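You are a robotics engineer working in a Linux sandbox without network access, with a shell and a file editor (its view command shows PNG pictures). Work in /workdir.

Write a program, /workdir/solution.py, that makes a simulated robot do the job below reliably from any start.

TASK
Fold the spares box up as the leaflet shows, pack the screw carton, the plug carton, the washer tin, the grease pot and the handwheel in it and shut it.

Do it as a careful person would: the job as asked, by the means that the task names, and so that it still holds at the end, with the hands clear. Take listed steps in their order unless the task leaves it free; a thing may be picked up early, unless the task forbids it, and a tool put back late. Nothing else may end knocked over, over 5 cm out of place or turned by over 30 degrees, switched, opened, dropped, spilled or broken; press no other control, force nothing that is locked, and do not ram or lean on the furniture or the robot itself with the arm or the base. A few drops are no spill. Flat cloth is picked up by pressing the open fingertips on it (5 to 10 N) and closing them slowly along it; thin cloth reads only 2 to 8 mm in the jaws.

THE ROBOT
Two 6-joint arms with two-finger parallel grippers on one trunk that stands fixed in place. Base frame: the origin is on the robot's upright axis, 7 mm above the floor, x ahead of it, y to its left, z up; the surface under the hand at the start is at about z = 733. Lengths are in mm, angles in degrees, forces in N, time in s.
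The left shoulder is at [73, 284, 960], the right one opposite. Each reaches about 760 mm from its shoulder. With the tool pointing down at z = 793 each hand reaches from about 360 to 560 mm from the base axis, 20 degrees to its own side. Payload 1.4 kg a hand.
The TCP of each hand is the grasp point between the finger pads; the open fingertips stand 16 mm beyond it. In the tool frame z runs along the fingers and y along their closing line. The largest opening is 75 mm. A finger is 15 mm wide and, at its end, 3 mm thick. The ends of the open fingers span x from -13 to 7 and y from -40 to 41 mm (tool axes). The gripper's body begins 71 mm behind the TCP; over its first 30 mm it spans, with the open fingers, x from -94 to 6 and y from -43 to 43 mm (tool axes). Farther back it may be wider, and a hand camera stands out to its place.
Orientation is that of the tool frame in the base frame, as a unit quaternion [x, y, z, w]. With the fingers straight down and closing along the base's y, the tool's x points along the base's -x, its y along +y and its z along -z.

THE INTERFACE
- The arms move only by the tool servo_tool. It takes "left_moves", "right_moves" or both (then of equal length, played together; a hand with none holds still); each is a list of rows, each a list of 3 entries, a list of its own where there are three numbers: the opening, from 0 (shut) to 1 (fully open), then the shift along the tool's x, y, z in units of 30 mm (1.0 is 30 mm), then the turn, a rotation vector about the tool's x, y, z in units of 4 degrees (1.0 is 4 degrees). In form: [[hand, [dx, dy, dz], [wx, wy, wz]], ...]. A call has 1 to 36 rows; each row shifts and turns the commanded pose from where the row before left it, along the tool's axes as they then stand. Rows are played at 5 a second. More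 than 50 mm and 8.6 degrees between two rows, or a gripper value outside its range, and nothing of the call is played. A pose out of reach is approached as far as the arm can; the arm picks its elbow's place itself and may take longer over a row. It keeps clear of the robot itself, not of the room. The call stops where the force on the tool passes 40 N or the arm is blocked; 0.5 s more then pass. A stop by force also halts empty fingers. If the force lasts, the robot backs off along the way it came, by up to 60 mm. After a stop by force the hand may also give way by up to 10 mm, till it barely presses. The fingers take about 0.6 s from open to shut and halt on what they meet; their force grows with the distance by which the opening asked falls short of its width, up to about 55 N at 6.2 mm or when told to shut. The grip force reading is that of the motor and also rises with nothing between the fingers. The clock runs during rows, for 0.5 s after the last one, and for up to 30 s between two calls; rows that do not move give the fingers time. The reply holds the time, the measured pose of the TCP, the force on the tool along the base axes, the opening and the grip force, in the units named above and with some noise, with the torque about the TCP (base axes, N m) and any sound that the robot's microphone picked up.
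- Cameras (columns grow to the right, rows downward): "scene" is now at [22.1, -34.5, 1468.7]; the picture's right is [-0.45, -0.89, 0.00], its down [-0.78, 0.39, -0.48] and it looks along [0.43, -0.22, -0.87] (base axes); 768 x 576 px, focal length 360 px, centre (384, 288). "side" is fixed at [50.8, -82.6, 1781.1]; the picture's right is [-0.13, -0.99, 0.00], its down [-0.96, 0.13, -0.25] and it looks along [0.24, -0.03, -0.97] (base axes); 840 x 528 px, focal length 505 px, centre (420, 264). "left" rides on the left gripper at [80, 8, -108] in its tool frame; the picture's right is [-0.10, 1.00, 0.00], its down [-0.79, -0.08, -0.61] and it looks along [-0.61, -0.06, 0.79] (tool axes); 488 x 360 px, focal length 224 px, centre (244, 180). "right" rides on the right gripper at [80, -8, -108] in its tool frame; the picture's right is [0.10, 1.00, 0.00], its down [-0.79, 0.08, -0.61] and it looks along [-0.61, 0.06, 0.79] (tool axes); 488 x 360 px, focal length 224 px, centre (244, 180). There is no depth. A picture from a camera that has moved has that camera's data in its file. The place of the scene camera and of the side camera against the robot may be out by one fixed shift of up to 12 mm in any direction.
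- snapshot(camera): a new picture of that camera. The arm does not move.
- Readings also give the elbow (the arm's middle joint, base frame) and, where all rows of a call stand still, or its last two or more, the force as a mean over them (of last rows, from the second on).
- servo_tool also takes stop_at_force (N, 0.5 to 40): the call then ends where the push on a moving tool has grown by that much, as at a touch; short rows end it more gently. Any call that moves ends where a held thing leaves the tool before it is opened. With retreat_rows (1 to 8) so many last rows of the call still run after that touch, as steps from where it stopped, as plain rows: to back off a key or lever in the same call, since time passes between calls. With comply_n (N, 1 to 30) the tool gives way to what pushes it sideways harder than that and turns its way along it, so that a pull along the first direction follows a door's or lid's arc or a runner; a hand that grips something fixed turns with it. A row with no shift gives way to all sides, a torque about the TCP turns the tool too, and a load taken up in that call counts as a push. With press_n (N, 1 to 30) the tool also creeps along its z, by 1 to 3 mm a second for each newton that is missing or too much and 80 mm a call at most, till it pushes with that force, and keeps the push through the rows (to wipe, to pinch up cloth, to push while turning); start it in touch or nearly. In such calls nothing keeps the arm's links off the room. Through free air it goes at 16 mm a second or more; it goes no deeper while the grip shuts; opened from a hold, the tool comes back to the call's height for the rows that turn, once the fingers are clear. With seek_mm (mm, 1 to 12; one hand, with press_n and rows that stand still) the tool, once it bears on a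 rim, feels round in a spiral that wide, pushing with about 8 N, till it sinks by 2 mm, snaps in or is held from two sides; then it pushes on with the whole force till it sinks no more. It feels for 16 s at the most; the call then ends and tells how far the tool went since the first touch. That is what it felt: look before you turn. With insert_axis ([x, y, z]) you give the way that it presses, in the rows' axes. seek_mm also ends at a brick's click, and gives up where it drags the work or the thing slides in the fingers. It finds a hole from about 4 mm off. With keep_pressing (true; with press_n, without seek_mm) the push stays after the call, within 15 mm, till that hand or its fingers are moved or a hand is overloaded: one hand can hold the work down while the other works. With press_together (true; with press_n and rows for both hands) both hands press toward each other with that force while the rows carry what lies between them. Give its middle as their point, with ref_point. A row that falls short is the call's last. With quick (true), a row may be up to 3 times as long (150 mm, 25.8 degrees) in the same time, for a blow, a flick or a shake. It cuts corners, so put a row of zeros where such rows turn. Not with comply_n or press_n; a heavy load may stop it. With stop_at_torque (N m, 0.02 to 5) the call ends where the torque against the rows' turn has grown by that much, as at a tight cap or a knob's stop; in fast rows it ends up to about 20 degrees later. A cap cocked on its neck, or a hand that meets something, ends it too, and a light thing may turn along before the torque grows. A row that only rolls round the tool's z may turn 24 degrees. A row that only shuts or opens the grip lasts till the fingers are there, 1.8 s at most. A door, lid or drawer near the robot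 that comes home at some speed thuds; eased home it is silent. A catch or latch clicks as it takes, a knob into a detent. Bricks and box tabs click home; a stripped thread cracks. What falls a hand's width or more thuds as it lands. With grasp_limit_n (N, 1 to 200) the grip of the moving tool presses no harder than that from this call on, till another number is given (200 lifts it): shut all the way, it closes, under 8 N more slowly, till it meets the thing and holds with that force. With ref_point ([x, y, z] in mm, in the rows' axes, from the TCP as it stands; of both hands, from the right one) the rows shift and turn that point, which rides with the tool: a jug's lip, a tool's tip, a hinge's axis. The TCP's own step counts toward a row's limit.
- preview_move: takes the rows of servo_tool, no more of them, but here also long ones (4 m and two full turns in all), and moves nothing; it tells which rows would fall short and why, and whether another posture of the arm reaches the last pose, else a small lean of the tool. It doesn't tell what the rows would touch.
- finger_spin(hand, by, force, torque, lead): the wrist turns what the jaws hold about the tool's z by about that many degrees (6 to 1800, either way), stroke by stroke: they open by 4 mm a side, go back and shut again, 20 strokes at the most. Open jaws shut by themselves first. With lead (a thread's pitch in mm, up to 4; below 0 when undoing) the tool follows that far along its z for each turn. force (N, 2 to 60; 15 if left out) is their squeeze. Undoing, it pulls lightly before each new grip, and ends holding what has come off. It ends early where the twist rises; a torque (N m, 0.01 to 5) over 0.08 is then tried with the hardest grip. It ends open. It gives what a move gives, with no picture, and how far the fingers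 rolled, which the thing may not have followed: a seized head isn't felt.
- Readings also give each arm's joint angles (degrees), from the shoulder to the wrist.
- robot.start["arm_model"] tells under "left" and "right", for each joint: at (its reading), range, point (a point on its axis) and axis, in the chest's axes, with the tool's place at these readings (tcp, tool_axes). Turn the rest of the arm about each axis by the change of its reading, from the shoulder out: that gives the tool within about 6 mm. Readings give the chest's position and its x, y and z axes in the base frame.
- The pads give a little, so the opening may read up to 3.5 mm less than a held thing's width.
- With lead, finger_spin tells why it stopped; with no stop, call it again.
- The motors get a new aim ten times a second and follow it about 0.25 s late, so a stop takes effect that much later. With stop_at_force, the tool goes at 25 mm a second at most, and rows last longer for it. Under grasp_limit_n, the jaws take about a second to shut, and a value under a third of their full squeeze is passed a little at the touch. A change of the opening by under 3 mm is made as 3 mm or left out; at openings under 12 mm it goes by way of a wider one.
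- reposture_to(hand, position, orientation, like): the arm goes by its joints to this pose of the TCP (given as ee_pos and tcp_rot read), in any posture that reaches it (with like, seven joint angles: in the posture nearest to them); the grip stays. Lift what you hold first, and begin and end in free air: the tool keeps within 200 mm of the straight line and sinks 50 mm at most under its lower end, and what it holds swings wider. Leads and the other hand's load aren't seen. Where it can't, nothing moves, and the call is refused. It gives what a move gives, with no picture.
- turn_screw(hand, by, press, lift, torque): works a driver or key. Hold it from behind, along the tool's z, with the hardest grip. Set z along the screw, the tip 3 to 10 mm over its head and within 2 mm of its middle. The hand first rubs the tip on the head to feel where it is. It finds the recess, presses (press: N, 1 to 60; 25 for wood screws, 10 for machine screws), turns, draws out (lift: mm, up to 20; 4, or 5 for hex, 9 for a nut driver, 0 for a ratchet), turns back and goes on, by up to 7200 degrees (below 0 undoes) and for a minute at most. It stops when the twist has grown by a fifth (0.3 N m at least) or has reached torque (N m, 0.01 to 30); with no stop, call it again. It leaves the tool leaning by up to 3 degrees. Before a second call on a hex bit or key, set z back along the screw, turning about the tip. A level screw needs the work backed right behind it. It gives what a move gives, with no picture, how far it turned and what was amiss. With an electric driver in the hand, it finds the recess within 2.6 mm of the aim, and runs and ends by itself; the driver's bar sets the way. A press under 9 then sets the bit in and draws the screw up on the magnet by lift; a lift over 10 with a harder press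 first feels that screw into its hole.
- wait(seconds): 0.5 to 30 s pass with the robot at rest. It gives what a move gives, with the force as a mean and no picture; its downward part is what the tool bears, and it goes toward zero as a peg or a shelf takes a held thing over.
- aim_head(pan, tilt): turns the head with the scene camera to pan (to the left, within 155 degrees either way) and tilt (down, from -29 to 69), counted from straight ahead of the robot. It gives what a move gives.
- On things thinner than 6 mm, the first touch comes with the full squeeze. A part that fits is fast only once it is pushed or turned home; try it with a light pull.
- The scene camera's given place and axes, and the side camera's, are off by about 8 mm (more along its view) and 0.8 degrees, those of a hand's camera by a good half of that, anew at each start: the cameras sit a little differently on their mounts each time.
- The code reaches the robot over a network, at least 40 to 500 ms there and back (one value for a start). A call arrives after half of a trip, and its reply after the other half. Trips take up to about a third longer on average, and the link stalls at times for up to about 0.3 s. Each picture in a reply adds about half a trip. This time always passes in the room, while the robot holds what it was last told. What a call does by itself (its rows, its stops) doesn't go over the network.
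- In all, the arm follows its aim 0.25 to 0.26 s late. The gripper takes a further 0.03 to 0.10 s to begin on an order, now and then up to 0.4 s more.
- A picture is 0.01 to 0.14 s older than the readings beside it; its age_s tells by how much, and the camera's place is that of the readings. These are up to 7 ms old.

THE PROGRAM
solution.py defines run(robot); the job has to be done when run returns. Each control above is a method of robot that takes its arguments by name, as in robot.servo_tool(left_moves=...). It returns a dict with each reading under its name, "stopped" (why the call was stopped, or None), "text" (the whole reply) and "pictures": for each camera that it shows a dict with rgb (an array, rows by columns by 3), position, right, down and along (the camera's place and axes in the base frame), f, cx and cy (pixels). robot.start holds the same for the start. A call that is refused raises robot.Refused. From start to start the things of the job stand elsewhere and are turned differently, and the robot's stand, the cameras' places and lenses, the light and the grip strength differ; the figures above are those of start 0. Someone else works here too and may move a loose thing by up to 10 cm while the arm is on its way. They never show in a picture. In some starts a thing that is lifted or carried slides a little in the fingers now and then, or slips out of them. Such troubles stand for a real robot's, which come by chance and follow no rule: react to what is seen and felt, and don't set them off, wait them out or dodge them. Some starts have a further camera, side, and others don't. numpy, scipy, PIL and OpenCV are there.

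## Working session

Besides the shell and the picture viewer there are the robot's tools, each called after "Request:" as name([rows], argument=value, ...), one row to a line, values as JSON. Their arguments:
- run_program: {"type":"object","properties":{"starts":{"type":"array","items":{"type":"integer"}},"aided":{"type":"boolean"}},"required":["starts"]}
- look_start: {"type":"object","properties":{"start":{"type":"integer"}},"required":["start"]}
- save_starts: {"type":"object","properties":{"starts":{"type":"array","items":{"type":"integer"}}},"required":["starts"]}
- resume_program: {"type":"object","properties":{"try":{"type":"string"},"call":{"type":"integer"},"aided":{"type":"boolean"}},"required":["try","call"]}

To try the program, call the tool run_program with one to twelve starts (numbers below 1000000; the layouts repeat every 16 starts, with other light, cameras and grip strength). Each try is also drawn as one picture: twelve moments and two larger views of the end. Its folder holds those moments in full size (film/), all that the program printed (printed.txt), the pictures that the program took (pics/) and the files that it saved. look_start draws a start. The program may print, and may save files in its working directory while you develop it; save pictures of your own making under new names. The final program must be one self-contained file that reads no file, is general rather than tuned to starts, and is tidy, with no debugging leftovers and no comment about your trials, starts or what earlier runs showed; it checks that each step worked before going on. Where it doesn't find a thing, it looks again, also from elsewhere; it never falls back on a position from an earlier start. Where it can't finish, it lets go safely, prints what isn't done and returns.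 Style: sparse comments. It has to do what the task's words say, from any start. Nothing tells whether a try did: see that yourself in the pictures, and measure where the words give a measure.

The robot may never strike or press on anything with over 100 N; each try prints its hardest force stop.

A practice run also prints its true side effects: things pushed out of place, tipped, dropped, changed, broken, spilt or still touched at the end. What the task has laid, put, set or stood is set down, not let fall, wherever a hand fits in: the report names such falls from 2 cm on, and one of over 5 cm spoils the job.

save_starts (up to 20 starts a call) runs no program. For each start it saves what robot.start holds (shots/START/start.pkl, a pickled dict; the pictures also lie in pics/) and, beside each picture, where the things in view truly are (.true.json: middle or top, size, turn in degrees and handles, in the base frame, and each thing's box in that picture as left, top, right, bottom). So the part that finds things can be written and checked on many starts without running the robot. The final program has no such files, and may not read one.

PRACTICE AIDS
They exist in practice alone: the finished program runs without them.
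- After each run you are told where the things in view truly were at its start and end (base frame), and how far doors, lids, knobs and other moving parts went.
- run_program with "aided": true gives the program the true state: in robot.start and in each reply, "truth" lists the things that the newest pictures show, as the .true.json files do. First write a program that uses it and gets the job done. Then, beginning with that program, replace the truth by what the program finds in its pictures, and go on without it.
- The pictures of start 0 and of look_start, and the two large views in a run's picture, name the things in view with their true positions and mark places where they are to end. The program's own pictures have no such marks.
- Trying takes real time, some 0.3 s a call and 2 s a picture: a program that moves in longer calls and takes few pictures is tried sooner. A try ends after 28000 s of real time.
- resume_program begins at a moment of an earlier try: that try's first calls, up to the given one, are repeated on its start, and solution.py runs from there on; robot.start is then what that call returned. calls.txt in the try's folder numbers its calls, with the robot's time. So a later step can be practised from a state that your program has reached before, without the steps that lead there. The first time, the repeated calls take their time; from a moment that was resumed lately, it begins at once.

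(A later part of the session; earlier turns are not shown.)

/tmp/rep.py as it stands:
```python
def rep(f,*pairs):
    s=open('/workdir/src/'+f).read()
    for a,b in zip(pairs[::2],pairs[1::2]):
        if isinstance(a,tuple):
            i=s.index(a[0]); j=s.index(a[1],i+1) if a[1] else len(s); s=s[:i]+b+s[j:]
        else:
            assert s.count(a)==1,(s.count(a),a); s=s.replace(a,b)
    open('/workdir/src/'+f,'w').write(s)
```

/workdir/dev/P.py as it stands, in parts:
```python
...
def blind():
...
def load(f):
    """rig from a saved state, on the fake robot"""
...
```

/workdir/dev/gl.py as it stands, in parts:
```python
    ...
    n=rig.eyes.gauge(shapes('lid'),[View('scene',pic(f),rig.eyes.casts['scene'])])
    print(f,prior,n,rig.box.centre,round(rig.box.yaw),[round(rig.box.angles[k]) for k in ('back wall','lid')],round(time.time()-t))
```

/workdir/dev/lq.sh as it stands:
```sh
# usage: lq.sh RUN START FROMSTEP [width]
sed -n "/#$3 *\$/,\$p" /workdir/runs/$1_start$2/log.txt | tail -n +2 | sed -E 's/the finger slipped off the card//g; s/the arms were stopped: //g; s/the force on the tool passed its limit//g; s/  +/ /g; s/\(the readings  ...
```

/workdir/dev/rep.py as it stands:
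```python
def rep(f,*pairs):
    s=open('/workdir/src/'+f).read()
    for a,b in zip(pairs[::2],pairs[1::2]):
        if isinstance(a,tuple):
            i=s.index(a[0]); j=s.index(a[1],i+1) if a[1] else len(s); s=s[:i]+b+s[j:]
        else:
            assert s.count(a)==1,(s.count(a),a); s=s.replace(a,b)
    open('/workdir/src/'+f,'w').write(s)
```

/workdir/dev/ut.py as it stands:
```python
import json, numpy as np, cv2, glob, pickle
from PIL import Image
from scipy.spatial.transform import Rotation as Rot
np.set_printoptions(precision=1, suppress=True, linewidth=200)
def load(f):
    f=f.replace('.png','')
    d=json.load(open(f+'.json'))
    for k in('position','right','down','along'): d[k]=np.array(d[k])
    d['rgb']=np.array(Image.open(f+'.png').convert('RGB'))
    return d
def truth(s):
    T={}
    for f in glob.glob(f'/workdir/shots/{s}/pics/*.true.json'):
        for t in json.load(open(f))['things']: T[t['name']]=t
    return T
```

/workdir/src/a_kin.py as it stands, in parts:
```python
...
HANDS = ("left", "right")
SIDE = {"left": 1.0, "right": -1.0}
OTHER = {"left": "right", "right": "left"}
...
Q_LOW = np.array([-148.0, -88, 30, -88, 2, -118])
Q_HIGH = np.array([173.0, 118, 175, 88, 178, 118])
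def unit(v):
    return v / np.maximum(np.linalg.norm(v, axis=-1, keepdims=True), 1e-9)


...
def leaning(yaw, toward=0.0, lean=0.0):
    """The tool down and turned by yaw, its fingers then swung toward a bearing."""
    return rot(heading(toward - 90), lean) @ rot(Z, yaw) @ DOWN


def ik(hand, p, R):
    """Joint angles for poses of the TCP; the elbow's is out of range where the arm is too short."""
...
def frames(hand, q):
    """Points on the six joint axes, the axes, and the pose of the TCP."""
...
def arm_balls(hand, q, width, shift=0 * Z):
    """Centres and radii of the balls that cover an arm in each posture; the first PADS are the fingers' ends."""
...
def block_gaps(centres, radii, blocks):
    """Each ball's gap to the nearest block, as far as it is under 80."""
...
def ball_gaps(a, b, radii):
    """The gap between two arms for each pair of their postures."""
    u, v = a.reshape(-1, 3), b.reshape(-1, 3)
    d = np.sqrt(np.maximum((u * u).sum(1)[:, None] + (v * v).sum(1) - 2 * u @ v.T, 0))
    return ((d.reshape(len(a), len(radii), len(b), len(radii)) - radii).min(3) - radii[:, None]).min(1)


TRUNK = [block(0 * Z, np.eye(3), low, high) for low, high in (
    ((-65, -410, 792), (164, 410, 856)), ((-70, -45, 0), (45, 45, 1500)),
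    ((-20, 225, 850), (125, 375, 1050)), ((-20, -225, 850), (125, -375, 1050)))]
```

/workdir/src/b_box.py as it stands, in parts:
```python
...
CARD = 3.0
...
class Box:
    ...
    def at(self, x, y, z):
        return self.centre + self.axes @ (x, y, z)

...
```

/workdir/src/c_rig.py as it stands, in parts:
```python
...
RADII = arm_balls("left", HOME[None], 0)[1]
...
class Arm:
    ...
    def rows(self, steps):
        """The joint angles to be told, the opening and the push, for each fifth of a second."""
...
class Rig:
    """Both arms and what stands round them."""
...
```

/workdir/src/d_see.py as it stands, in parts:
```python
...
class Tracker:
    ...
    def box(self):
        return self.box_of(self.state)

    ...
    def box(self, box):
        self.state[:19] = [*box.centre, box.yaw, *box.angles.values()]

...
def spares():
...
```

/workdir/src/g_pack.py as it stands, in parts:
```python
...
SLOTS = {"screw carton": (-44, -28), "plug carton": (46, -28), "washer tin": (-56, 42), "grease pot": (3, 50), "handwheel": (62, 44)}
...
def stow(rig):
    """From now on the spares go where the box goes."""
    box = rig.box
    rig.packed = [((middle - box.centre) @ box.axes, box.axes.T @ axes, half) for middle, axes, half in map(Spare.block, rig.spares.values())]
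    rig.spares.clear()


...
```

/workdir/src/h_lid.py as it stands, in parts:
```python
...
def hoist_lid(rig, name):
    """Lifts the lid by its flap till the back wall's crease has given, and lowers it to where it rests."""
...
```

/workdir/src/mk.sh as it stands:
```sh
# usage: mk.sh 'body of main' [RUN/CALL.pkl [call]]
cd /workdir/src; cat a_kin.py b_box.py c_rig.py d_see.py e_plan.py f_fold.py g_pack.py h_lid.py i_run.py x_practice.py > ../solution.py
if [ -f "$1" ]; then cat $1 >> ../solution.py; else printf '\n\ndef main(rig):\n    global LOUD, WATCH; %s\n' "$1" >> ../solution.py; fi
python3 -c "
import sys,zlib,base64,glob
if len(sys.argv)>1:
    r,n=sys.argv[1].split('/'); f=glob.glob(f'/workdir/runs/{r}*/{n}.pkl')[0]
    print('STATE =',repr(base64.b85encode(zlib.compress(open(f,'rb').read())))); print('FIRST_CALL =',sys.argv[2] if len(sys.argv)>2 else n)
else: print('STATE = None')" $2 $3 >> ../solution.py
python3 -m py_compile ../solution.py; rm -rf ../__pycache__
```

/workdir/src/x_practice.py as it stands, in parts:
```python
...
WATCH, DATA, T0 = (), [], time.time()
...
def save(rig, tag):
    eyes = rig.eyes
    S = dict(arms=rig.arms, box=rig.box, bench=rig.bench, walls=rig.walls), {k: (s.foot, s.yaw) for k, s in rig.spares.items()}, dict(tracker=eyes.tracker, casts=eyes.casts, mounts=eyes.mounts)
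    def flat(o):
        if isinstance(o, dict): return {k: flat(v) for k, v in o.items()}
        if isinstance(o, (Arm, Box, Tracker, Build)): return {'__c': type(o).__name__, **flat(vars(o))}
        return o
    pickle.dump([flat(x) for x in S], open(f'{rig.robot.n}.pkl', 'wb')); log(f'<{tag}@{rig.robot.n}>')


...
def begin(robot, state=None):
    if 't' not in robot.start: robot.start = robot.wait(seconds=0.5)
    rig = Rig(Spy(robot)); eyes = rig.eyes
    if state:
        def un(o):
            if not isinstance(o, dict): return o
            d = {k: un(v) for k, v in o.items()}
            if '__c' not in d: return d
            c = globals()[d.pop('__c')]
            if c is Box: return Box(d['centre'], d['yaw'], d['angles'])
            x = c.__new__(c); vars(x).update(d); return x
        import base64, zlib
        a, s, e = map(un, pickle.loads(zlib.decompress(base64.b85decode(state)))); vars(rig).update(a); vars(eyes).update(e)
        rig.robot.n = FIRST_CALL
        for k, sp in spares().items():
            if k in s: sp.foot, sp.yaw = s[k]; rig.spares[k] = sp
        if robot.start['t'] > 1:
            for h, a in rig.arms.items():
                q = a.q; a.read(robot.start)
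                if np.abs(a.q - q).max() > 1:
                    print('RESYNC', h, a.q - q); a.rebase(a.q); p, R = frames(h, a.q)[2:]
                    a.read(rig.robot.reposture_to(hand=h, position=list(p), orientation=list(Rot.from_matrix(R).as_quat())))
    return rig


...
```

```bash
cd /workdir/dev; ls ../runs/020_start0 ../runs/024_start12 | tr '\n' ' '; python3 - <<'E'
from rep import rep
rep('x_practice.py',"walls=rig.walls), {k","walls=rig.walls, packed=rig.packed), {k",
"        if robot.start['t'] > 1:","""        if not s and not rig.packed:
            for k, sp in spares().items(): sp.foot, sp.yaw = rig.box.at(*SLOTS[k], CARD), rig.box.yaw + 90; rig.spares[k] = sp
            stow(rig)
        if robot.start['t'] > 1:""")
import P
from P import *
blind()
rig=load('105_start3/1108')
old=Rig.play
def play(s,rows,**k):
    for i,row in enumerate(zip(*rows.values())):
        t={h:(a.told,a.width) for h,a in s.arms.items()}
        for h,r in zip(rows,row): t[h]=r[:2]
        a,b=(arm_balls(h,t[h][0][None],t[h][1])[0][0] for h in HANDS)
        d=np.linalg.norm(a[:,None]-b,axis=2)-RADII[:,None]-RADII
        if d.min()<55: print(i+1,round(d.min()),[int(x) for x in np.unravel_index(d.argmin(),d.shape)],end='; ')
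    old(s,rows,**k)
Rig.play=play
hoist_lid(rig,'back wall')
E
```

```text
../runs/020_start0: calls.txt film film.png guard.pkl pics printed.txt solution.py  ../runs/024_start12: calls.txt film film.png guard2.pkl pics printed.txt solution.py plan-36 r (40, -1, -30) -0,-35 16 44 [46, 37]; 1 44 [46, 37]; 2 49 [46, 37]; 3 50 [46, 37]; 4 52 [46, 37]; 5 55 [46, 37]; 17 53 [45, 37]; 18 50 [46, 37]; 19 48 [46, 37]; 20 46 [46, 37]; 21 45 [46, 37]; 22 45 [46, 37]; 23 45 [46, 37]; 24 46 [46, 37]; 25 48 [46, 37]; 26 51 [46, 37]; 27 52 [45, 21]; 28 48 [45, 21]; 29 44 [45, 21]; 30 42 [45, 21]; 31 40 [45, 21]; 32 38 [45, 21]; 33 37 [45, 21]; 34 37 [45, 21]; 35 38 [45, 21]; 36 38 [44, 21]; 37 40 [44, 21]; 38 42 [45, 20]; 39 43 [45, 20]; 40 46 [45, 20]; 41 49 [45, 20]; 42 51 [44, 20]; 43 54 [44, 20]; 48 54 [45, 20]; 49 50 [45, 20]; 50 47 [45, 20]; 51 45 [45, 20]; 52 43 [45, 20]; 53 42 [45, 20]; 54 40 [45, 21]; 55 38 [45, 21]; 56 38 [45, 21]; 57 38 [45, 21]; 58 39 [45, 21]; 59 40 [45, 21]; 60 43 [45, 21]; 61 45 [45, 21]; 62 48 [44, 21]; 63 50 [44, 21]; 64 51 [45, 37]; 65 49 [45, 37]; 66 47 [45, 37]; 67 45 [44, 37]; 68 43 [44, 37]; 69 41 [44, 37]; 70 41 [44, 37]; 71 41 [44, 37]; 72 41 [44, 37]; 73 41 [44, 37]; 74 47 [44, 37]; 75 48 [44, 21]; 76 45 [44, 21]; 77 43 [44, 21]; 78 41 [44, 21]; 79 40 [44, 21]; 80 39 [44, 21]; 81 38 [44, 21]; 
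```

```bash
cd /workdir/src; cat > /tmp/m.py <<'E'

def run(robot):
    rig = Rig(robot); rng = np.random.default_rng(1); L = []
    def posture(h, n, low):
        p = np.c_[rng.uniform(250, 560, n), rng.uniform(-220, 220, n), rng.uniform(690, 770 if low else 1020, n)]
        R = np.array([leaning(*rng.uniform(0, (360, 360, 40))) for _ in range(n)])
        q = ik(h, p, R); ok = ((q > Q_LOW + 4) & (q < Q_HIGH - 4)).all(1); q = q[ok]
        w = rng.choice([0, 55.], len(q)); c, r = arm_balls(h, q, w)
        ok = block_gaps(c[:, :-11], r[:-11], TRUNK).min(1) > 35
        return q[ok], w[ok], c[ok]
    pools = {(h, low): posture(h, 3000, low) for h in HANDS for low in (0, 1)}
    while len(L) < 1500:
        h = HANDS[rng.integers(2)]; o = OTHER[h]
        (qa, wa, ca), (qb, wb, cb) = ([x[k] for x in pool] for pool in (pools[h, rng.integers(3) // 2], pools[o, min(rng.integers(4), 1)]) for k in [rng.integers(len(pool[0]))])
        d = np.linalg.norm(ca[:, None] - cb, axis=2) - RADII[:, None] - RADII
        i, j = np.unravel_index(d.argmin(), d.shape)
        if not 0 < d.min() < 60: continue
        u = unit(cb[j] - ca[i]); p, R = frames(h, qa)[2:]
        ps = p + np.outer(d.min() - 75 + 3 * np.arange(36), u); q = ik(h, ps, np.array([R] * 36))
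        c = arm_balls(h, q, wa)[0]
        if (q < Q_LOW + 2).any() or (q > Q_HIGH - 2).any() or ball_gaps(c[:1], cb[None], RADII)[0, 0] < 58: continue
        moves = {}
        for k, (pp, RR), w, s in ((h, (ps[0], R), wa, R.T @ u / 10), (o, frames(o, qb)[2:], wb, 0 * Z)):
            p0, R0 = frames(k, rig.arms[k].told)[2:]
            moves[k + '_moves'] = [[w / 75, (R0.T @ (pp - p0) / 30).tolist(), (Rot.from_matrix(R0.T @ RR).as_rotvec(degrees=True) / 4).tolist()]] + [[w / 75, s.tolist(), [0, 0, 0]]] * 35
        L.append(dict(h=h, q=q, w=wa, oq=qb, ow=wb, t=robot.preview_move(**moves)['text']))
        if len(L) % 50 == 0:
            pickle.dump(L, open('guard3.pkl', 'wb'))
            if time.time() - T0 > 900: break
    print(len(L), L[0]['t'][:500])
E
sh mk.sh /tmp/m.py
```

```text
(no output)
```

Request:
run_program(starts=[0], aided=true)

```text
start 0: the program ran to its end; ended at 264 s after 1500 calls; force stops 0; side effects: none; picture: runs/106_start0/film.png
truly, at the start (base frame, mm): spares box middle [368.0, -37.0, 734.0], turned -4.0 degrees; screw carton middle [322.0, -375.0, 744.0], turned 122.0 degrees; spares box inside top [368.0, -36.0, 736.0], turned -4.0 degrees; plug carton middle [238.0, -275.0, 744.0], turned -54.0 degrees; washer tin middle [456.0, -385.0, 743.0], turned 40.0 degrees; grease pot middle [239.0, -363.0, 745.0], turned 86.0 degrees; handwheel middle [570.0, -415.0, 745.0], turned -75.0 degrees; spares box left side middle [242.0, -28.0, 734.0], turned to 0.0 degrees (shut 90.0, open 0.0); spares box left back ear middle [251.0, 88.0, 734.0], turned to 0.0 degrees (shut 90.0, open 0.0); spares box left front ear middle [233.0, -145.0, 734.0], turned to -0.0 degrees (shut 90.0, open 0.0); spares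 box back wall middle [377.0, 79.0, 734.0], turned to -0.0 degrees (shut 90.0, open 0.0); spares box front wall middle [359.0, -153.0, 734.0], turned to -0.0 degrees (shut 90.0, open 0.0); spares box inner wall middle [355.0, -208.0, 734.0], turned to 0.0 degrees (shut 90.0, open 0.0); spares box wall top middle [357.0, -181.0, 734.0], turned to -0.0 degrees (shut 90.0, open 0.0); spares box left lid wing middle [269.0, 201.0, 734.0], turned to 0.0 degrees (shut 90.0, open 0.0); spares box right side middle [494.0, -47.0, 734.0], turned to 0.0 degrees (shut 90.0, open 0.0)
truly, at the end (base frame, mm): spares box middle [368.0, -37.0, 734.0], turned -4.0 degrees; screw carton middle [322.0, -375.0, 744.0], turned 122.0 degrees; spares box inside top [368.0, -36.0, 736.0], turned -4.0 degrees; plug carton middle [238.0, -275.0, 744.0], turned -54.0 degrees; washer tin middle [456.0, -385.0, 743.0], turned 40.0 degrees; grease pot middle [239.0, -363.0, 745.0], turned 86.0 degrees; handwheel middle [570.0, -415.0, 745.0], turned -75.0 degrees; spares box left side middle [242.0, -28.0, 734.0], turned to 0.0 degrees (shut 90.0, open 0.0); spares box left back ear middle [251.0, 88.0, 734.0], turned to 0.0 degrees (shut 90.0, open 0.0); spares box left front ear middle [233.0, -145.0, 734.0], turned to -0.0 degrees (shut 90.0, open 0.0); spares box back wall middle [377.0, 79.0, 734.0], turned to -0.0 degrees (shut 90.0, open 0.0); spares box front wall middle [359.0, -153.0, 734.0], turned to -0.0 degrees (shut 90.0, open 0.0); spares box inner wall middle [355.0, -208.0, 734.0], turned to 0.0 degrees (shut 90.0, open 0.0); spares box wall top middle [357.0, -181.0, 734.0], turned to -0.0 degrees (shut 90.0, open 0.0); spares box left lid wing middle [269.0, 201.0, 734.0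], turned to 0.0 degrees (shut 90.0, open 0.0); spares box right side middle [494.0, -47.0, 734.0], turned to 0.0 degrees (shut 90.0, open 0.0)
truly, parts that move: spares box left side turns from 90 (shut) to 0 (open) degrees: 0 at the start, 0 to 0 on the way, 0 at the end; spares box left back ear turns from 90 (shut) to 0 (open) degrees: 0 at the start, 0 to 0 on the way, 0 at the end; spares box left front ear turns from 90 (shut) to 0 (open) degrees: -0 at the start, -0 to -0 on the way, -0 at the end; spares box back wall turns from 90 (shut) to 0 (open) degrees: -0 at the start, -0 to -0 on the way, -0 at the end; spares box front wall turns from 90 (shut) to 0 (open) degrees: -0 at the start, -0 to -0 on the way, -0 at the end; spares box inner wall turns from 90 (shut) to 0 (open) degrees: 0 at the start, 0 to 0 on the way, 0 at the end; spares box wall top turns from 90 (shut) to 0 (open) degrees: -0 at the start, -0 to -0 on the way, -0 at the end; spares box left lid wing turns from 90 (shut) to 0 (open) degrees: 0 at the start, 0 to 0 on the way, 0 at the end
1500 right hand would fall short: row 26, 27, 28, 29, 30, 31, 32, 33, 34, 35, 36 (row 26: the arm would meet the other arm; short by 4.0 mm and 0.0 degrees; no clear posture reaches the last pose from here; it does with the tool turned by [30.0, 4.0, 0.0] degrees about the base axes)
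```

```bash
cd /workdir/dev; cat > gd.py <<'E'
from P import *
from collections import Counter
L=pickle.load(open('../runs/106_start0/guard3.pkl','rb')); D=[]; C=Counter()
for l in L:
    m=re.findall(r"\(row (\d+): ([^;]*); short by ([\d.]+)",l['t'])
    if not m: k=35; C['none']+=1; hit=False
    else:
        k,why,s=min((int(a),b,float(c)) for a,b,c in m); C[why,k==1]+=1
        if 'other arm' not in why or k==1: continue
        k-=2; hit=True
    D.append((l['h'],l['q'][k],l['w'],l['oq'],l['ow'],hit))
def dist(d):
    a,b=arm_balls(d[0],d[1][None],d[2])[0][0],arm_balls(OTHER[d[0]],d[3][None],d[4])[0][0]
    return np.linalg.norm(a[:,None]-b,axis=2)-RADII[:,None]-RADII
G=np.array([dist(d) for d in D if d[5]])
E
python3 - <<'E'
from gd import *
print(C); g=G.min((1,2)); print(np.percentile(g,[0,5,25,50,75,90,95,99,100]))
def part(i): return ['fing','body','cam','wrist','fore','elbow','upper'][np.searchsorted([22,33,36,40,45,47],i,'right')]
S={}
for x in G:
    i,j=sorted(np.unravel_index(x.argmin(),x.shape)); S.setdefault((part(i),part(j)),[]).append(x.min())
for k,v in sorted(S.items()): print(k,len(v),np.percentile(v,[0,25,50,75,95,100]))
E
```

```text
Counter({('the arm would meet the other arm', False): 1116, 'none': 245, ('the arm would meet the other arm', True): 91, ("the arm would meet the robot's body", True): 30, ('joint 4 at its end (1 is at the shoulder)', True): 17, ('joint 6 at its end (1 is at the shoulder)', True): 1})
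[-27.1 -18.   -7.6  -1.    8.   24.   33.1  50.3  63. ]
('body', 'body') 5 [-21. -18. -18. -12. -12. -12.]
('body', 'cam') 8 [-24.  -21.8 -16.5  -9.   -5.1  -3. ]
('body', 'fore') 11 [24.  31.5 39.  45.3 50.6 54. ]
('body', 'wrist') 120 [-16.3  -5.9   2.5  18.   29.6  33. ]
('cam', 'cam') 3 [-21.  -19.5 -18.  -18.  -18.  -18. ]
('cam', 'elbow') 4 [ 6.   8.2 10.1 15.  24.  26.2]
('cam', 'fore') 11 [-12.    1.5   3.   16.5  25.5  33. ]
('cam', 'wrist') 195 [-18.   -9.   -5.9  -3.    3.   30. ]
('fing', 'body') 16 [-27.  -21.  -15.  -10.5  10.5  24. ]
('fing', 'cam') 8 [-24.  -21.  -19.5  -9.   15.6  24. ]
('fing', 'elbow') 1 [59.8 59.8 59.8 59.8 59.8 59.8]
('fing', 'fing') 17 [-24.  -19.  -18.   -9.    6.5   9. ]
('fing', 'fore') 54 [-0.  12.  24.2 38.3 54.9 63. ]
('fing', 'upper') 2 [15.  16.4 17.8 19.2 20.3 20.6]
('fing', 'wrist') 247 [-21.    0.    6.   12.   33.   58.5]
('fore', 'fore') 1 [35.8 35.8 35.8 35.8 35.8 35.8]
('wrist', 'elbow') 16 [ 0.  20.  32.1 37.7 57.  59.2]
('wrist', 'fore') 134 [-27.1 -13.   -4.4   9.9  37.2  48. ]
('wrist', 'upper') 8 [-6.8 -1.1  1.4  6.8 34.9 48.8]
('wrist', 'wrist') 255 [-22.3  -8.2  -3.7   0.4   4.8  18. ]
```

```bash
cd /workdir/dev; cat >> gd.py <<'E'
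def links(h,q):
    pts,ax,p,R=frames(h,q); s=SIDE[h]; F=[]
    for a,b in ((1,2),(2,3),(3,4)):
        x=unit(pts[b]-pts[a]); y=ax[1]; F.append((pts[a],np.c_[x,y*s,np.cross(x,y)]))
    z=-s*ax[5]; u=s*ax[4]; F.append((pts[4],np.c_[z,np.cross(u,z)*s,u]))
    F.append((p,R*(1,s,1)))
    return F
FA=[links(d[0],d[1]) for d in D]; FB=[links(OTHER[d[0]],d[3]) for d in D]; HIT=np.array([d[5] for d in D])
OA,OB=(np.array([[f[0] for f in F] for F in FF]) for FF in (FA,FB)); MA,MB=(np.array([[f[1] for f in F] for F in FF]) for FF in (FA,FB))
WA,WB=np.array([d[2] for d in D]),np.array([d[4] for d in D])
def segd(p1,q1,p2,q2):
    d1,d2,r=q1-p1,q2-p2,p1-p2; dot=lambda a,b:(a*b).sum(-1)
    a,e,f,c,b=dot(d1,d1)+1e-9,dot(d2,d2)+1e-9,dot(d2,r),dot(d1,r),dot(d1,d2)
    s=np.clip((b*f-c*e)/(a*e-b*b+1e-9),0,1); t=np.clip((b*s+f)/e,0,1); s=np.clip((b*t-c)/a,0,1)
    return np.linalg.norm(r+s[...,None]*d1-t[...,None]*d2,axis=-1)
def model(x,K,full=False):
    x=x.reshape(-1,7)
    A=[OA[:,K]+np.einsum('nkij,kj->nki',MA[:,K],x[:,s]) for s in (slice(3),slice(3,6))]
    B=[OB[:,K]+np.einsum('nkij,kj->nki',MB[:,K],x[:,s]) for s in (slice(3),slice(3,6))]
    d=segd(A[0][:,:,None],A[1][:,:,None],B[0][:,None],B[1][:,None])-x[:,6,None]-x[:,6]
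    if full: return d
    g=d.min((1,2)); return np.where(HIT,g,np.minimum(g,0))
E
python3 - <<'E'
from gd import *
K=[0,1,2,3,4]
x0=np.array([[0,0,0,264,0,0,50],[0,0,0,252,0,0,55],[0,0,0,74,0,0,50],[0,0,0,0,0,60,45],[-44,0,-160,-30,0,-30,50.]]).ravel()
for K,x0 in ((K,x0),(K+[4],np.r_[x0,0,0,-120,85,8,-120,15]),(K+[4,4],np.r_[x0,0,0,-120,85,8,-120,15,0,0,-60,0,0,0,15])):
    r=least_squares(lambda x:np.r_[model(x,K),(x-x0)/60],x0,loss='soft_l1',f_scale=3,max_nfev=60); g=model(r.x,K)
    print(r.x.reshape(-1,7).round(),np.percentile(g[HIT],[0,1,5,25,50,75,95,99,100]))
E
```

```text
[[   9.   38.   47.  266.   25.    7.   67.]
 [  41.  -40.   45.  201.   40.   59.   37.]
 [ -16.   11.   -3.    9.    5.   13.   52.]
 [  58.    2.   40.  -11.    8.   71.   38.]
 [  99.    4. -116.  -79.  -66.  -32.    3.]] [-33.5 -21.3 -12.9  -4.7   0.3   7.3  27.7  47.8  71.8]
[[  24.   41.  -40.  315.  -40.   16.   30.]
 [  41.  -58.   48.  248.   47.   41.   25.]
 [ -18.   -1.   -5.   73.    9.   61.   45.]
 [ -38.   39.  100.  122.  -30.   57.    2.]
 [ -96.  -56.  -63.   16.  -55.  -13.    4.]
 [-113.   19. -113.   99.    2. -123.    3.]] [-29.2 -19.3 -11.5  -4.8   0.6   4.6  15.   26.3  53.7]
[[  11.   44.  -14.  331.  -28.   10.   42.]
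 [  40.  -50.   42.  197.   43.   26.   34.]
 [ -20.   -6.   -6.   83.    9.   58.   41.]
 [ -35.   11.  -12.   -7.    3.   64.   39.]
 [ -88.   63.  -50.  -91.  -60.  -58.    5.]
 [ -21.  -69.  -47.  102.    8. -123.    2.]
 [   8.   51.   -8.   -6.  -43.   13.    3.]] [-23.8 -14.6  -9.7  -3.9   0.3   4.1  10.2  15.3  22.6]
```

```bash
cd /workdir/dev; python3 - <<'E'
from gd import *
from scipy.optimize import minimize
def fit(groups):
    M=np.array([[i in g for g in groups] for i in range(len(RADII))],float)
    def f(x):
        r=M@x; d=G-r[:,None]-r; m=d.min((1,2),keepdims=True); w=np.exp(-(d-m)/1.5); w/=w.sum((1,2),keepdims=True); m=m.ravel()
        s=1/(1+np.exp(-m/2)); loss=(40*2*np.logaddexp(0,m/2)-m).sum(); gr=-((40*s-1)[:,None]*(w.sum(1)+w.sum(2))).sum(0)@M
        return loss,gr
    x=minimize(f,np.full(len(groups),15.),jac=True,bounds=[(-8,60)]*len(groups)).x; r=M@x; g=(G-r[:,None]-r).min((1,2))
    print(x.round(),np.percentile(g,[0,5,25,50,75,95,99,100]))
fit([[i,i+1] for i in range(0,22,2)]+[[i] for i in range(22,51)])
fit([range(0,14),range(14,20),[20,21],range(22,31),range(31,36),range(36,40),range(40,47),range(47,51)])
E
```

```text
[ 0. -8. 33.  7. 13.  2.  1. 29.  5. -8. 10. 22. 15. 29. 34. 15. 15. 21. -8. 18.  2.  1.  7. -8.  2. -3.  1.  8. 11. 20. 25. -3.  3. 49. 33. 36. 14. -2.  3. 15.] [-76.8 -48.2 -28.  -17.1  -9.9  -3.5   0.2   3.9]
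[27. 27.  0. 23.  0.  5. 38. 16.] [-77.9 -55.5 -34.4 -22.5 -13.3  -4.6   2.   14. ]
```

```bash
cd /workdir/dev; python3 - <<'E'
from gd import *
def part(i): return ['fing','body','cam','wrist','fore','elbow','upper'][np.searchsorted([22,33,36,40,45,47],i,'right')]
G=np.array([dist((d[0],d[1],75,d[3],75)) for d in D if d[5]])
g=G.min((1,2)); print(np.percentile(g,[0,5,25,50,75,90,95,99,100]))
S={}
for x in G:
    i,j=sorted(np.unravel_index(x.argmin(),x.shape)); S.setdefault((part(i),part(j)),[]).append(x.min())
for k,v in sorted(S.items()): print(k,len(v),np.percentile(v,[0,25,50,75,95,100]))
from scipy.optimize import minimize
def fit(groups):
    M=np.array([[i in g for g in groups] for i in range(len(RADII))],float)
    def f(x):
        r=M@x; d=G-r[:,None]-r; m=d.min((1,2),keepdims=True); w=np.exp(-(d-m)/1.5); w/=w.sum((1,2),keepdims=True); m=m.ravel()
        s=1/(1+np.exp(-m/2)); loss=(40*2*np.logaddexp(0,m/2)-m).sum(); gr=-((40*s-1)[:,None]*(w.sum(1)+w.sum(2))).sum(0)@M
        return loss,gr
    x=minimize(f,np.full(len(groups),15.),jac=True,bounds=[(-8,60)]*len(groups)).x; r=M@x; g=(G-r[:,None]-r).min((1,2))
    print(x.round(),np.percentile(g,[0,5,25,50,75,95,99,100]))
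fit([[i,i+1] for i in range(0,22,2)]+[[i] for i in range(22,51)])
fit([range(0,14),range(14,22),range(22,31),range(31,36),range(36,40),range(40,47),range(47,51)])
E
```

```text
[-27.1 -16.   -8.5  -3.    2.7   9.5  22.9  42.7  58.8]
('body', 'body') 3 [-21.  -19.5 -18.  -18.  -18.  -18. ]
('body', 'cam') 10 [-24.  -20.3 -12.   -5.7  -1.5  -0.3]
('body', 'fore') 3 [18.8 22.9 27.  27.  27.  27. ]
('body', 'wrist') 66 [-16.3  -9.   -4.   -0.8   6.   10. ]
('cam', 'cam') 3 [-21.  -19.5 -18.  -18.  -18.  -18. ]
('cam', 'elbow') 3 [ 6.   8.6 11.3 18.7 24.7 26.2]
('cam', 'fore') 5 [-12.  -9.   0.   3.  15.  18.]
('cam', 'wrist') 190 [-18.   -9.   -5.9  -3.    3.   18. ]
('fing', 'body') 32 [-23.9 -14.8 -13.3  -8.4  -2.1   3. ]
('fing', 'cam') 11 [-25.4 -19.  -12.5  -2.6   9.6  15.2]
('fing', 'elbow') 3 [31.4 42.9 54.3 56.6 58.3 58.8]
('fing', 'fing') 33 [-19.  -14.6 -11.2  -9.3  -4.9  -1.3]
('fing', 'fore') 72 [-14.2   8.   14.4  27.9  43.4  55.3]
('fing', 'upper') 2 [ 6.9  8.1  9.4 10.7 11.7 11.9]
('fing', 'wrist') 314 [-13.8  -3.2   0.9   3.8   8.9  22.5]
('fore', 'fore') 1 [35.8 35.8 35.8 35.8 35.8 35.8]
('wrist', 'elbow') 13 [ 0.  18.  26.9 35.9 43.2 45. ]
('wrist', 'fore') 123 [-27.1 -14.7  -6.1   6.1  36.   48. ]
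('wrist', 'upper') 7 [-6.8 -1.2 -0.3  4.6  8.1  9. ]
('wrist', 'wrist') 222 [-22.3  -8.7  -4.    0.1   4.1   6.4]
[ 6. -8.  1. -8. -8. -8.  1.  8.  6.  8.  7. -3. -0. 14. -8.  3.  9.  2.  7.  0. -5.  4. 10. -5.  2. -3.  1.  7.  8. 18. 18. -8. -5. 26. 56. 34. 13.  6.  8. 15.] [-73.1 -33.  -17.1 -11.7  -7.9  -3.8  -1.5   1.7]
[ 4.  8. -0.  1.  3. 38. 12.] [-72.3 -50.5 -26.3 -15.4  -9.8  -4.1   1.6  12.2]
```

```bash
cd /workdir/dev; python3 - <<'E'
from gd import *
H=[d for d in D if d[5]]
def pre(h,q):
    c=arm_balls(h,q[None],75)[0][0]; pts,ax=frames(h,q)[:2]; f=pts[2]-pts[3]
    return c,pts[3],f,unit(np.cross(ax[1],f))
A=[np.array(x) for x in zip(*[pre(d[0],d[1]) for d in H])]; B=[np.array(x) for x in zip(*[pre(OTHER[d[0]],d[3]) for d in H])]
print(A[3][:2])
ts=np.linspace(.15,1,7)
def gaps(x,full=0):
    r=RADII.copy(); r[40:47]=x[7:14]; cs=[]
    for c,p,f,u in (A,B):
        c=c.copy(); c[:,40:47]=p[:,None]+f[:,None]*ts[:,None]+u[:,None]*x[:7,None]; cs.append(c)
    d=np.linalg.norm(cs[0][:,:,None]-cs[1][:,None],axis=3)-r[:,None]-r
    return d if full else d.min((1,2))
x0=np.r_[10,20,25,35,40,45,0,[36]*6,46]
r=least_squares(lambda x:np.r_[gaps(x)+2,(x-x0)/10],x0,loss='soft_l1',f_scale=4,max_nfev=30); print(r.x.round(),np.percentile(gaps(r.x),[0,5,25,50,75,95,99,100]))
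for x in (r.x,):
    d=gaps(x,1); print([(round(k.min()),*map(int,np.unravel_index(k.argmin(),k.shape))) for k in d if k.min()>10])
E
```

```text
[[ 0.4  0.3  0.9]
 [ 0.3 -0.3  0.9]]
[15. 29. 33. 35. 33. 45. 40. 42. 30. 32. 36. 57. 36. 85.] [-25.4 -15.   -8.2  -3.3   0.8   6.7  11.4  23.4]
[(11, 37, 46), (11, 21, 39), (19, 40, 16), (11, 39, 14), (12, 37, 46), (13, 21, 46), (23, 40, 14), (12, 29, 44), (11, 21, 44), (14, 37, 46), (14, 20, 39), (11, 20, 39), (13, 37, 46), (14, 37, 44), (17, 21, 46), (13, 37, 46)]
```

```bash
cd /workdir/dev; sh lq.sh 105 4 8 330; for s in 0 1 2 3 4 6 7 9 10 11 13; do echo -n "$s: "; grep -E "<(ls|rs|lf|rlw|llw)@" ../runs/105_start$s/log.txt | sed -E 's/.*<([a-z]+)@.*plan(-?[0-9]+) (.) \(([^)]*)\) [-0-9,]+ (peak[0-9]+|slip [0-9]+ \[[^]]*\]|\[[^ ]* [^ ]*)(,-?[0-9]+N)? ?(peak[0-9]+|slip)?.* ([a-z]+[-0-9]+\/[-0-9]+).*/\1 \3(\4) \5\6 \7/; s/ +/ /g; s/, /,/g' | cut -c1-60 | tr '\n' '|'; echo; done
```

```text
<lf@816> place -150->-53 580,-160,35 slid r 5 5 plan-45 l (0, -1, 20) -25,245 peak29,-1N slip 0 [ 96.8 23.1 -82.2] FAILED g 47/44/45 => [-3 -0] 0 lf47/45 
<lf@858> place -63->-50 560,-180,46 slid r 3 3 plan-52 l (-55, -1, 20) 25,245 peak119,-3N g 63/63/63 peak129,-4N g 69/69/69 g 69/68/68 => [-3 0] 0 lf69/68 #9 
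<rlw@921> plan-27 l (47, -1, -20) -50,275 slip 0 [ 95.5 -28.5 -43.8] FAILED g 0/2/1 => [-3 0] 0 rlw0/1 
<rlw@948> plan-28 l (47, -1, -20) -50,275 slip 0 [100.6 -33.6 -41.6] FAILED g 0/0/1 => [-3 0] 0 rlw0/1 
<rlw@975> plan-29 l (47, -1, -20) -50,275 slip 0 [106 -34.4 -44.5] FAILED g 0/-1/-1 => [-3 1] 0 lf64/68 rlw0/-1 
<rlw@1002> plan-32 l (15, -1, -30) -50,243 slip 0 [117.8 -34.4 -43.1] FAILED g 0/1/1 => [-4 1] 0 rlw0/1 
<rlw@1029> plan-36 l (15, -1, -30) -50,243 slip 0 [121.1 -33.3 -44.8] FAILED g 0/2/2 => [-3 1] 0 rlw0/2 
<rlw@1056> plan-41 l (15, -1, -30) -50,243 slip 0 [117.2 -20.6 -43 ] FAILED g 0/0/0 => [-3 1] 0 rlw0/0 <err@1083> ERR Failed('the right lid wing could not be folded: ') ['job:2101', 'fold:1695'] 

0: rs l(50,1,-30) slip 0 [ 94.8 7.1 -39.2] |rs l(50,1,-30) peak29,-1N slip|336s <rs@148> place -45->-44 370,120,1 plan-45 l (50,1,-30) |
1: ls r(50,1,-20) peak23,2N peak46|rs l(-50,-1,-10) peak23,2N peak50|lf l(0,-1,20) slip 0 [ 88.7 24.5 -95.2] |lf l(-55,-1,20) peak138,-5N |rlw l(15,-1,-10) peak23,1N peak54|llw r(-15,1,-10) peak27,3N slip|llw r(20,1,30) peak169,-3N |
2: ls r(0,1,-20) peak30,2N slip|ls r(50,1,0) peak147,11N |rs l(50,-1,0) ["row 18 |rs l(50,-1,0) ["row 18 |rs l(50,-1,0) ["row 18 |rs l(50,-1,0) ["row 18 |rs l(50,-1,0) peak28,2N peak45|lf l(-25,-1,20) peak37,-2N |rlw l(15,-1,-30) peak24,3N peak47|llw r(20,1,-10) peak25,2N peak49|
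3: rs l(0,-1,-20) peak23,0N peak49|ls r(50,1,-20) slip 0 [ 74.1 -6.3 -86. ] |ls r(50,1,-20) [206 STOP |ls r(50,1,-20) slip 0 [ 84.8 -5.5 -110.8] |ls r(50,1,-10) peak147,9N |lf l(-25,-1,10) peak32,-1N slip|lf l(-25,-1,10) peak124,-4N |rlw l(47,-1,-10) slip 0 [ 79.4 -35.2 -38.2] |rlw l(15,-1,-30) peak24,0N peak45|llw r(20,1,10) peak27,2N peak43|
4: rs l(-50,-1,20) slip 15 [ 63.3 -14.1 -41. ] |rs l(-50,-1,-10) peak24,0N peak44|ls r(50,1,-20) slip 18 [ 60.9 -15.5 -64. ] |ls r(50,1,-20) peak24,0N slip|ls r(50,1,-20) peak146,10N |lf l(0,-1,20) peak29,-1N slip|lf l(-55,-1,20) peak119,-3N |rlw l(47,-1,-20) slip 0 [ 95.5 -28.5 -43.8] |rlw l(47,-1,-20) slip 0 [100.6 -33.6 -41.6] |rlw l(47,-1,-20) slip 0 [106. -34.4 -44.5] |rlw l(15,-1,-30) slip 0 [117.8 -34.4 -43.1] |rlw l(15,-1,-30) slip 0 [121.1 -33.3 -44.8] |rlw l(15,-1,-30) slip 0 [117.2 -20.6 -43. ] |
6: rs l(-50,-1,-20) peak24,1N peak47|ls r(50,1,-20) peak25,2N slip|ls r(50,1,-20) peak146,10N |ls r(50,1,0) peak148,6N |lf l(-25,-1,20) peak28,-1N slip|lf l(-55,-1,20) peak120,-5N |rlw l(-20,-1,0) peak27,1N slip|rlw l(15,-1,-10) peak170,-2N |llw r(-15,1,-30) [1153 STOP |llw r(20,1,-10) peak170,-3N |
7: ls r(50,1,-20) slip 19 [ 70.1 -5.8 -89.9] |ls r(50,1,-20) slip 0 [ 83.6 -7.6 -105.6] |ls r(50,1,-20) peak143,14N |rs l(-50,-1,-30) peak23,2N peak46|lf l(-25,-1,20) peak25,2N slip|lf l(-55,-1,20) peak121,-5N |rlw l(-20,-1,-10) slip 15 [ 97.6 -27.6 -48.9] |rlw l(-20,-1,-10) slip 18 [ 97.3 -23.9 -50.9] |rlw l(-20,-1,0) peak23,1N slip|rlw l(-20,-1,-10) peak166,-2N |llw r(-15,1,-20) slip 18 [ 83.6 -8.1 -162. ] |llw r(-15,1,-20) [1050 STOP |llw r(-15,1,-20) peak24,0N slip|llw r(20,1,-10) peak162,-2N |
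9: ls r(50,1,-10) peak27,2N |ls r(50,1,-10) peak35,-2N |rs l(0,-1,-30) peak24,2N peak47|
10: ls r(50,1,-30) peak23,4N peak52|rs l(0,-1,-20) peak24,1N peak47|lf l(0,-1,20) peak25,1N peak77|rlw l(15,-1,0) peak31,1N slip|rlw l(15,-1,-10) peak167,-2N |llw r(20,1,0) peak26,2N slip|llw r(20,1,0) peak166,-2N |
11: rs l(0,-1,-10) peak24,0N peak43|ls r(50,1,-20) peak24,3N peak47|lf l(0,-1,20) [696 STOP |lf l(0,-1,20) [722 STOP |lf l(0,-1,20) [748 STOP |lf l(0,-1,20) [776 STOP |lf l(0,-1,20) [802 STOP |lf l(-55,-1,20) peak127,-3N |rlw l(47,-1,0) peak22,2N peak44|llw r(-15,1,-20) peak26,5N slip|llw r(-15,1,-20) peak169,-1N |
13: rs l(-50,-1,0) peak25,1N peak50|ls r(0,-1,20) slip 18 [ 77.5 2.4 -112.3] |ls r(0,-1,20) peak28,-1N slip|ls r(0,-1,20) peak145,10N |
```

```bash
cd /workdir/runs; grep -h "<lf@" 105_start11/log.txt | cut -c1-330 | head -3; grep -o ".\{60\}STOP stopped[^]]*\]" 105_start{3,6,7}/log.txt | grep -v "left the tool" | cut -c1-200; grep -h "<rs@" 105_start2/log.txt | cut -c1-230 | head -1; for s in 0 1 2 3 4 6 7 9 10 11 13; do echo -n "$s: "; grep -E "<(lfe|rfe|lbe|rbe|wt|iw)@" ../runs/105_start$s/log.txt | sed -E 's/\[[0-9]+ STOP[^]]*left the tool[^]]*\]//g' | awk '{f=($0~/FAILED/)?"F":""; match($0,/<[a-z]+@/); printf "%s%s ", substr($0,RSTART+1,RLENGTH-2), f}'; echo; done
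```

```text
1251s <lf@673> place -150->-57 580,-320,53 slid r 8 8 plan-44 l (0, -1, 20) -25,245 [696 STOP stopped in row 29 (left hand): the arm was blocked (hand on something ] [] FAILED the arms were stopped: stopped in row 29 (left hand): the arm was blocked (hand on something outside); the commanded pose is now the measured one DRIFT le
1440s <lf@710> plan-44 l (0, -1, 20) -25,245 [722 STOP stopped in row 29 (left hand): the arm was blocked (hand on something ] [] FAILED the arms were stopped: stopped in row 29 (left hand): the arm was blocked (hand on something outside); the commanded pose is now the measured one DRIFT left [-0.5 -2.4  4.2 -4.7 -2.2  0.4] DRIF
1486s <lf@736> plan-44 l (0, -1, 20) -25,245 [748 STOP stopped in row 29 (left hand): the arm was blocked (hand on something ] [] FAILED the arms were stopped: stopped in row 29 (left hand): the arm was blocked (hand on something outside); the commanded pose is now the measured one DRIFT left [-0.6 -1.7  3.5 -4.4 -2.   0.2] DRIF
105_start3/log.txt:10)  plan-5 l (0, 1, 0)  plan-20 r (-20, 1, 20) -25,50 [631 STOP stopped in row 1 (left hand): the force on the tool passed its limit a]
105_start6/log.txt: 580,-60,55 slid r 3 3 plan-44 r (-15, 1, -30) 50,243 [1153 STOP stopped in row 1 (right hand): the arm was blocked; the commanded pose]
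250s <rs@132> plan-34 l (50, -1, 0) -60,50 ["row 18 (row 18: the arm would meet the robot's body; short by 14.0 mm and 3.0 degrees)"] FAILED the arms were stopped: out of reach DRIFT right [-2.3 -1.1 -0.2  1.5  0.5 -0.4] g 0/-1/-1
0: 
1: lfe rfeF rfe lbe rbe wt iw 
2: lfe rfeF rfeF rfe lbe rbe wtF wtF wt wt wt iw 
3: lfe rfeF rfe lbe rbe wt iwF iw 
4: lfe rfeF rfe lbe rbe wt iw 
6: lfe rfeF rfe lbe rbe wt iwF iw 
7: lfe rfe lbe rbe wtF wt iw 
9: lfe rfe lbe rbe wt iw 
10: lfe rfe lbeF lbe rbe wt iw 
11: lfe rfeF rfe lbe rbe wt iw 
13: lfe rfeF rfeF rfeF rfeF rfeF rfeF 
```

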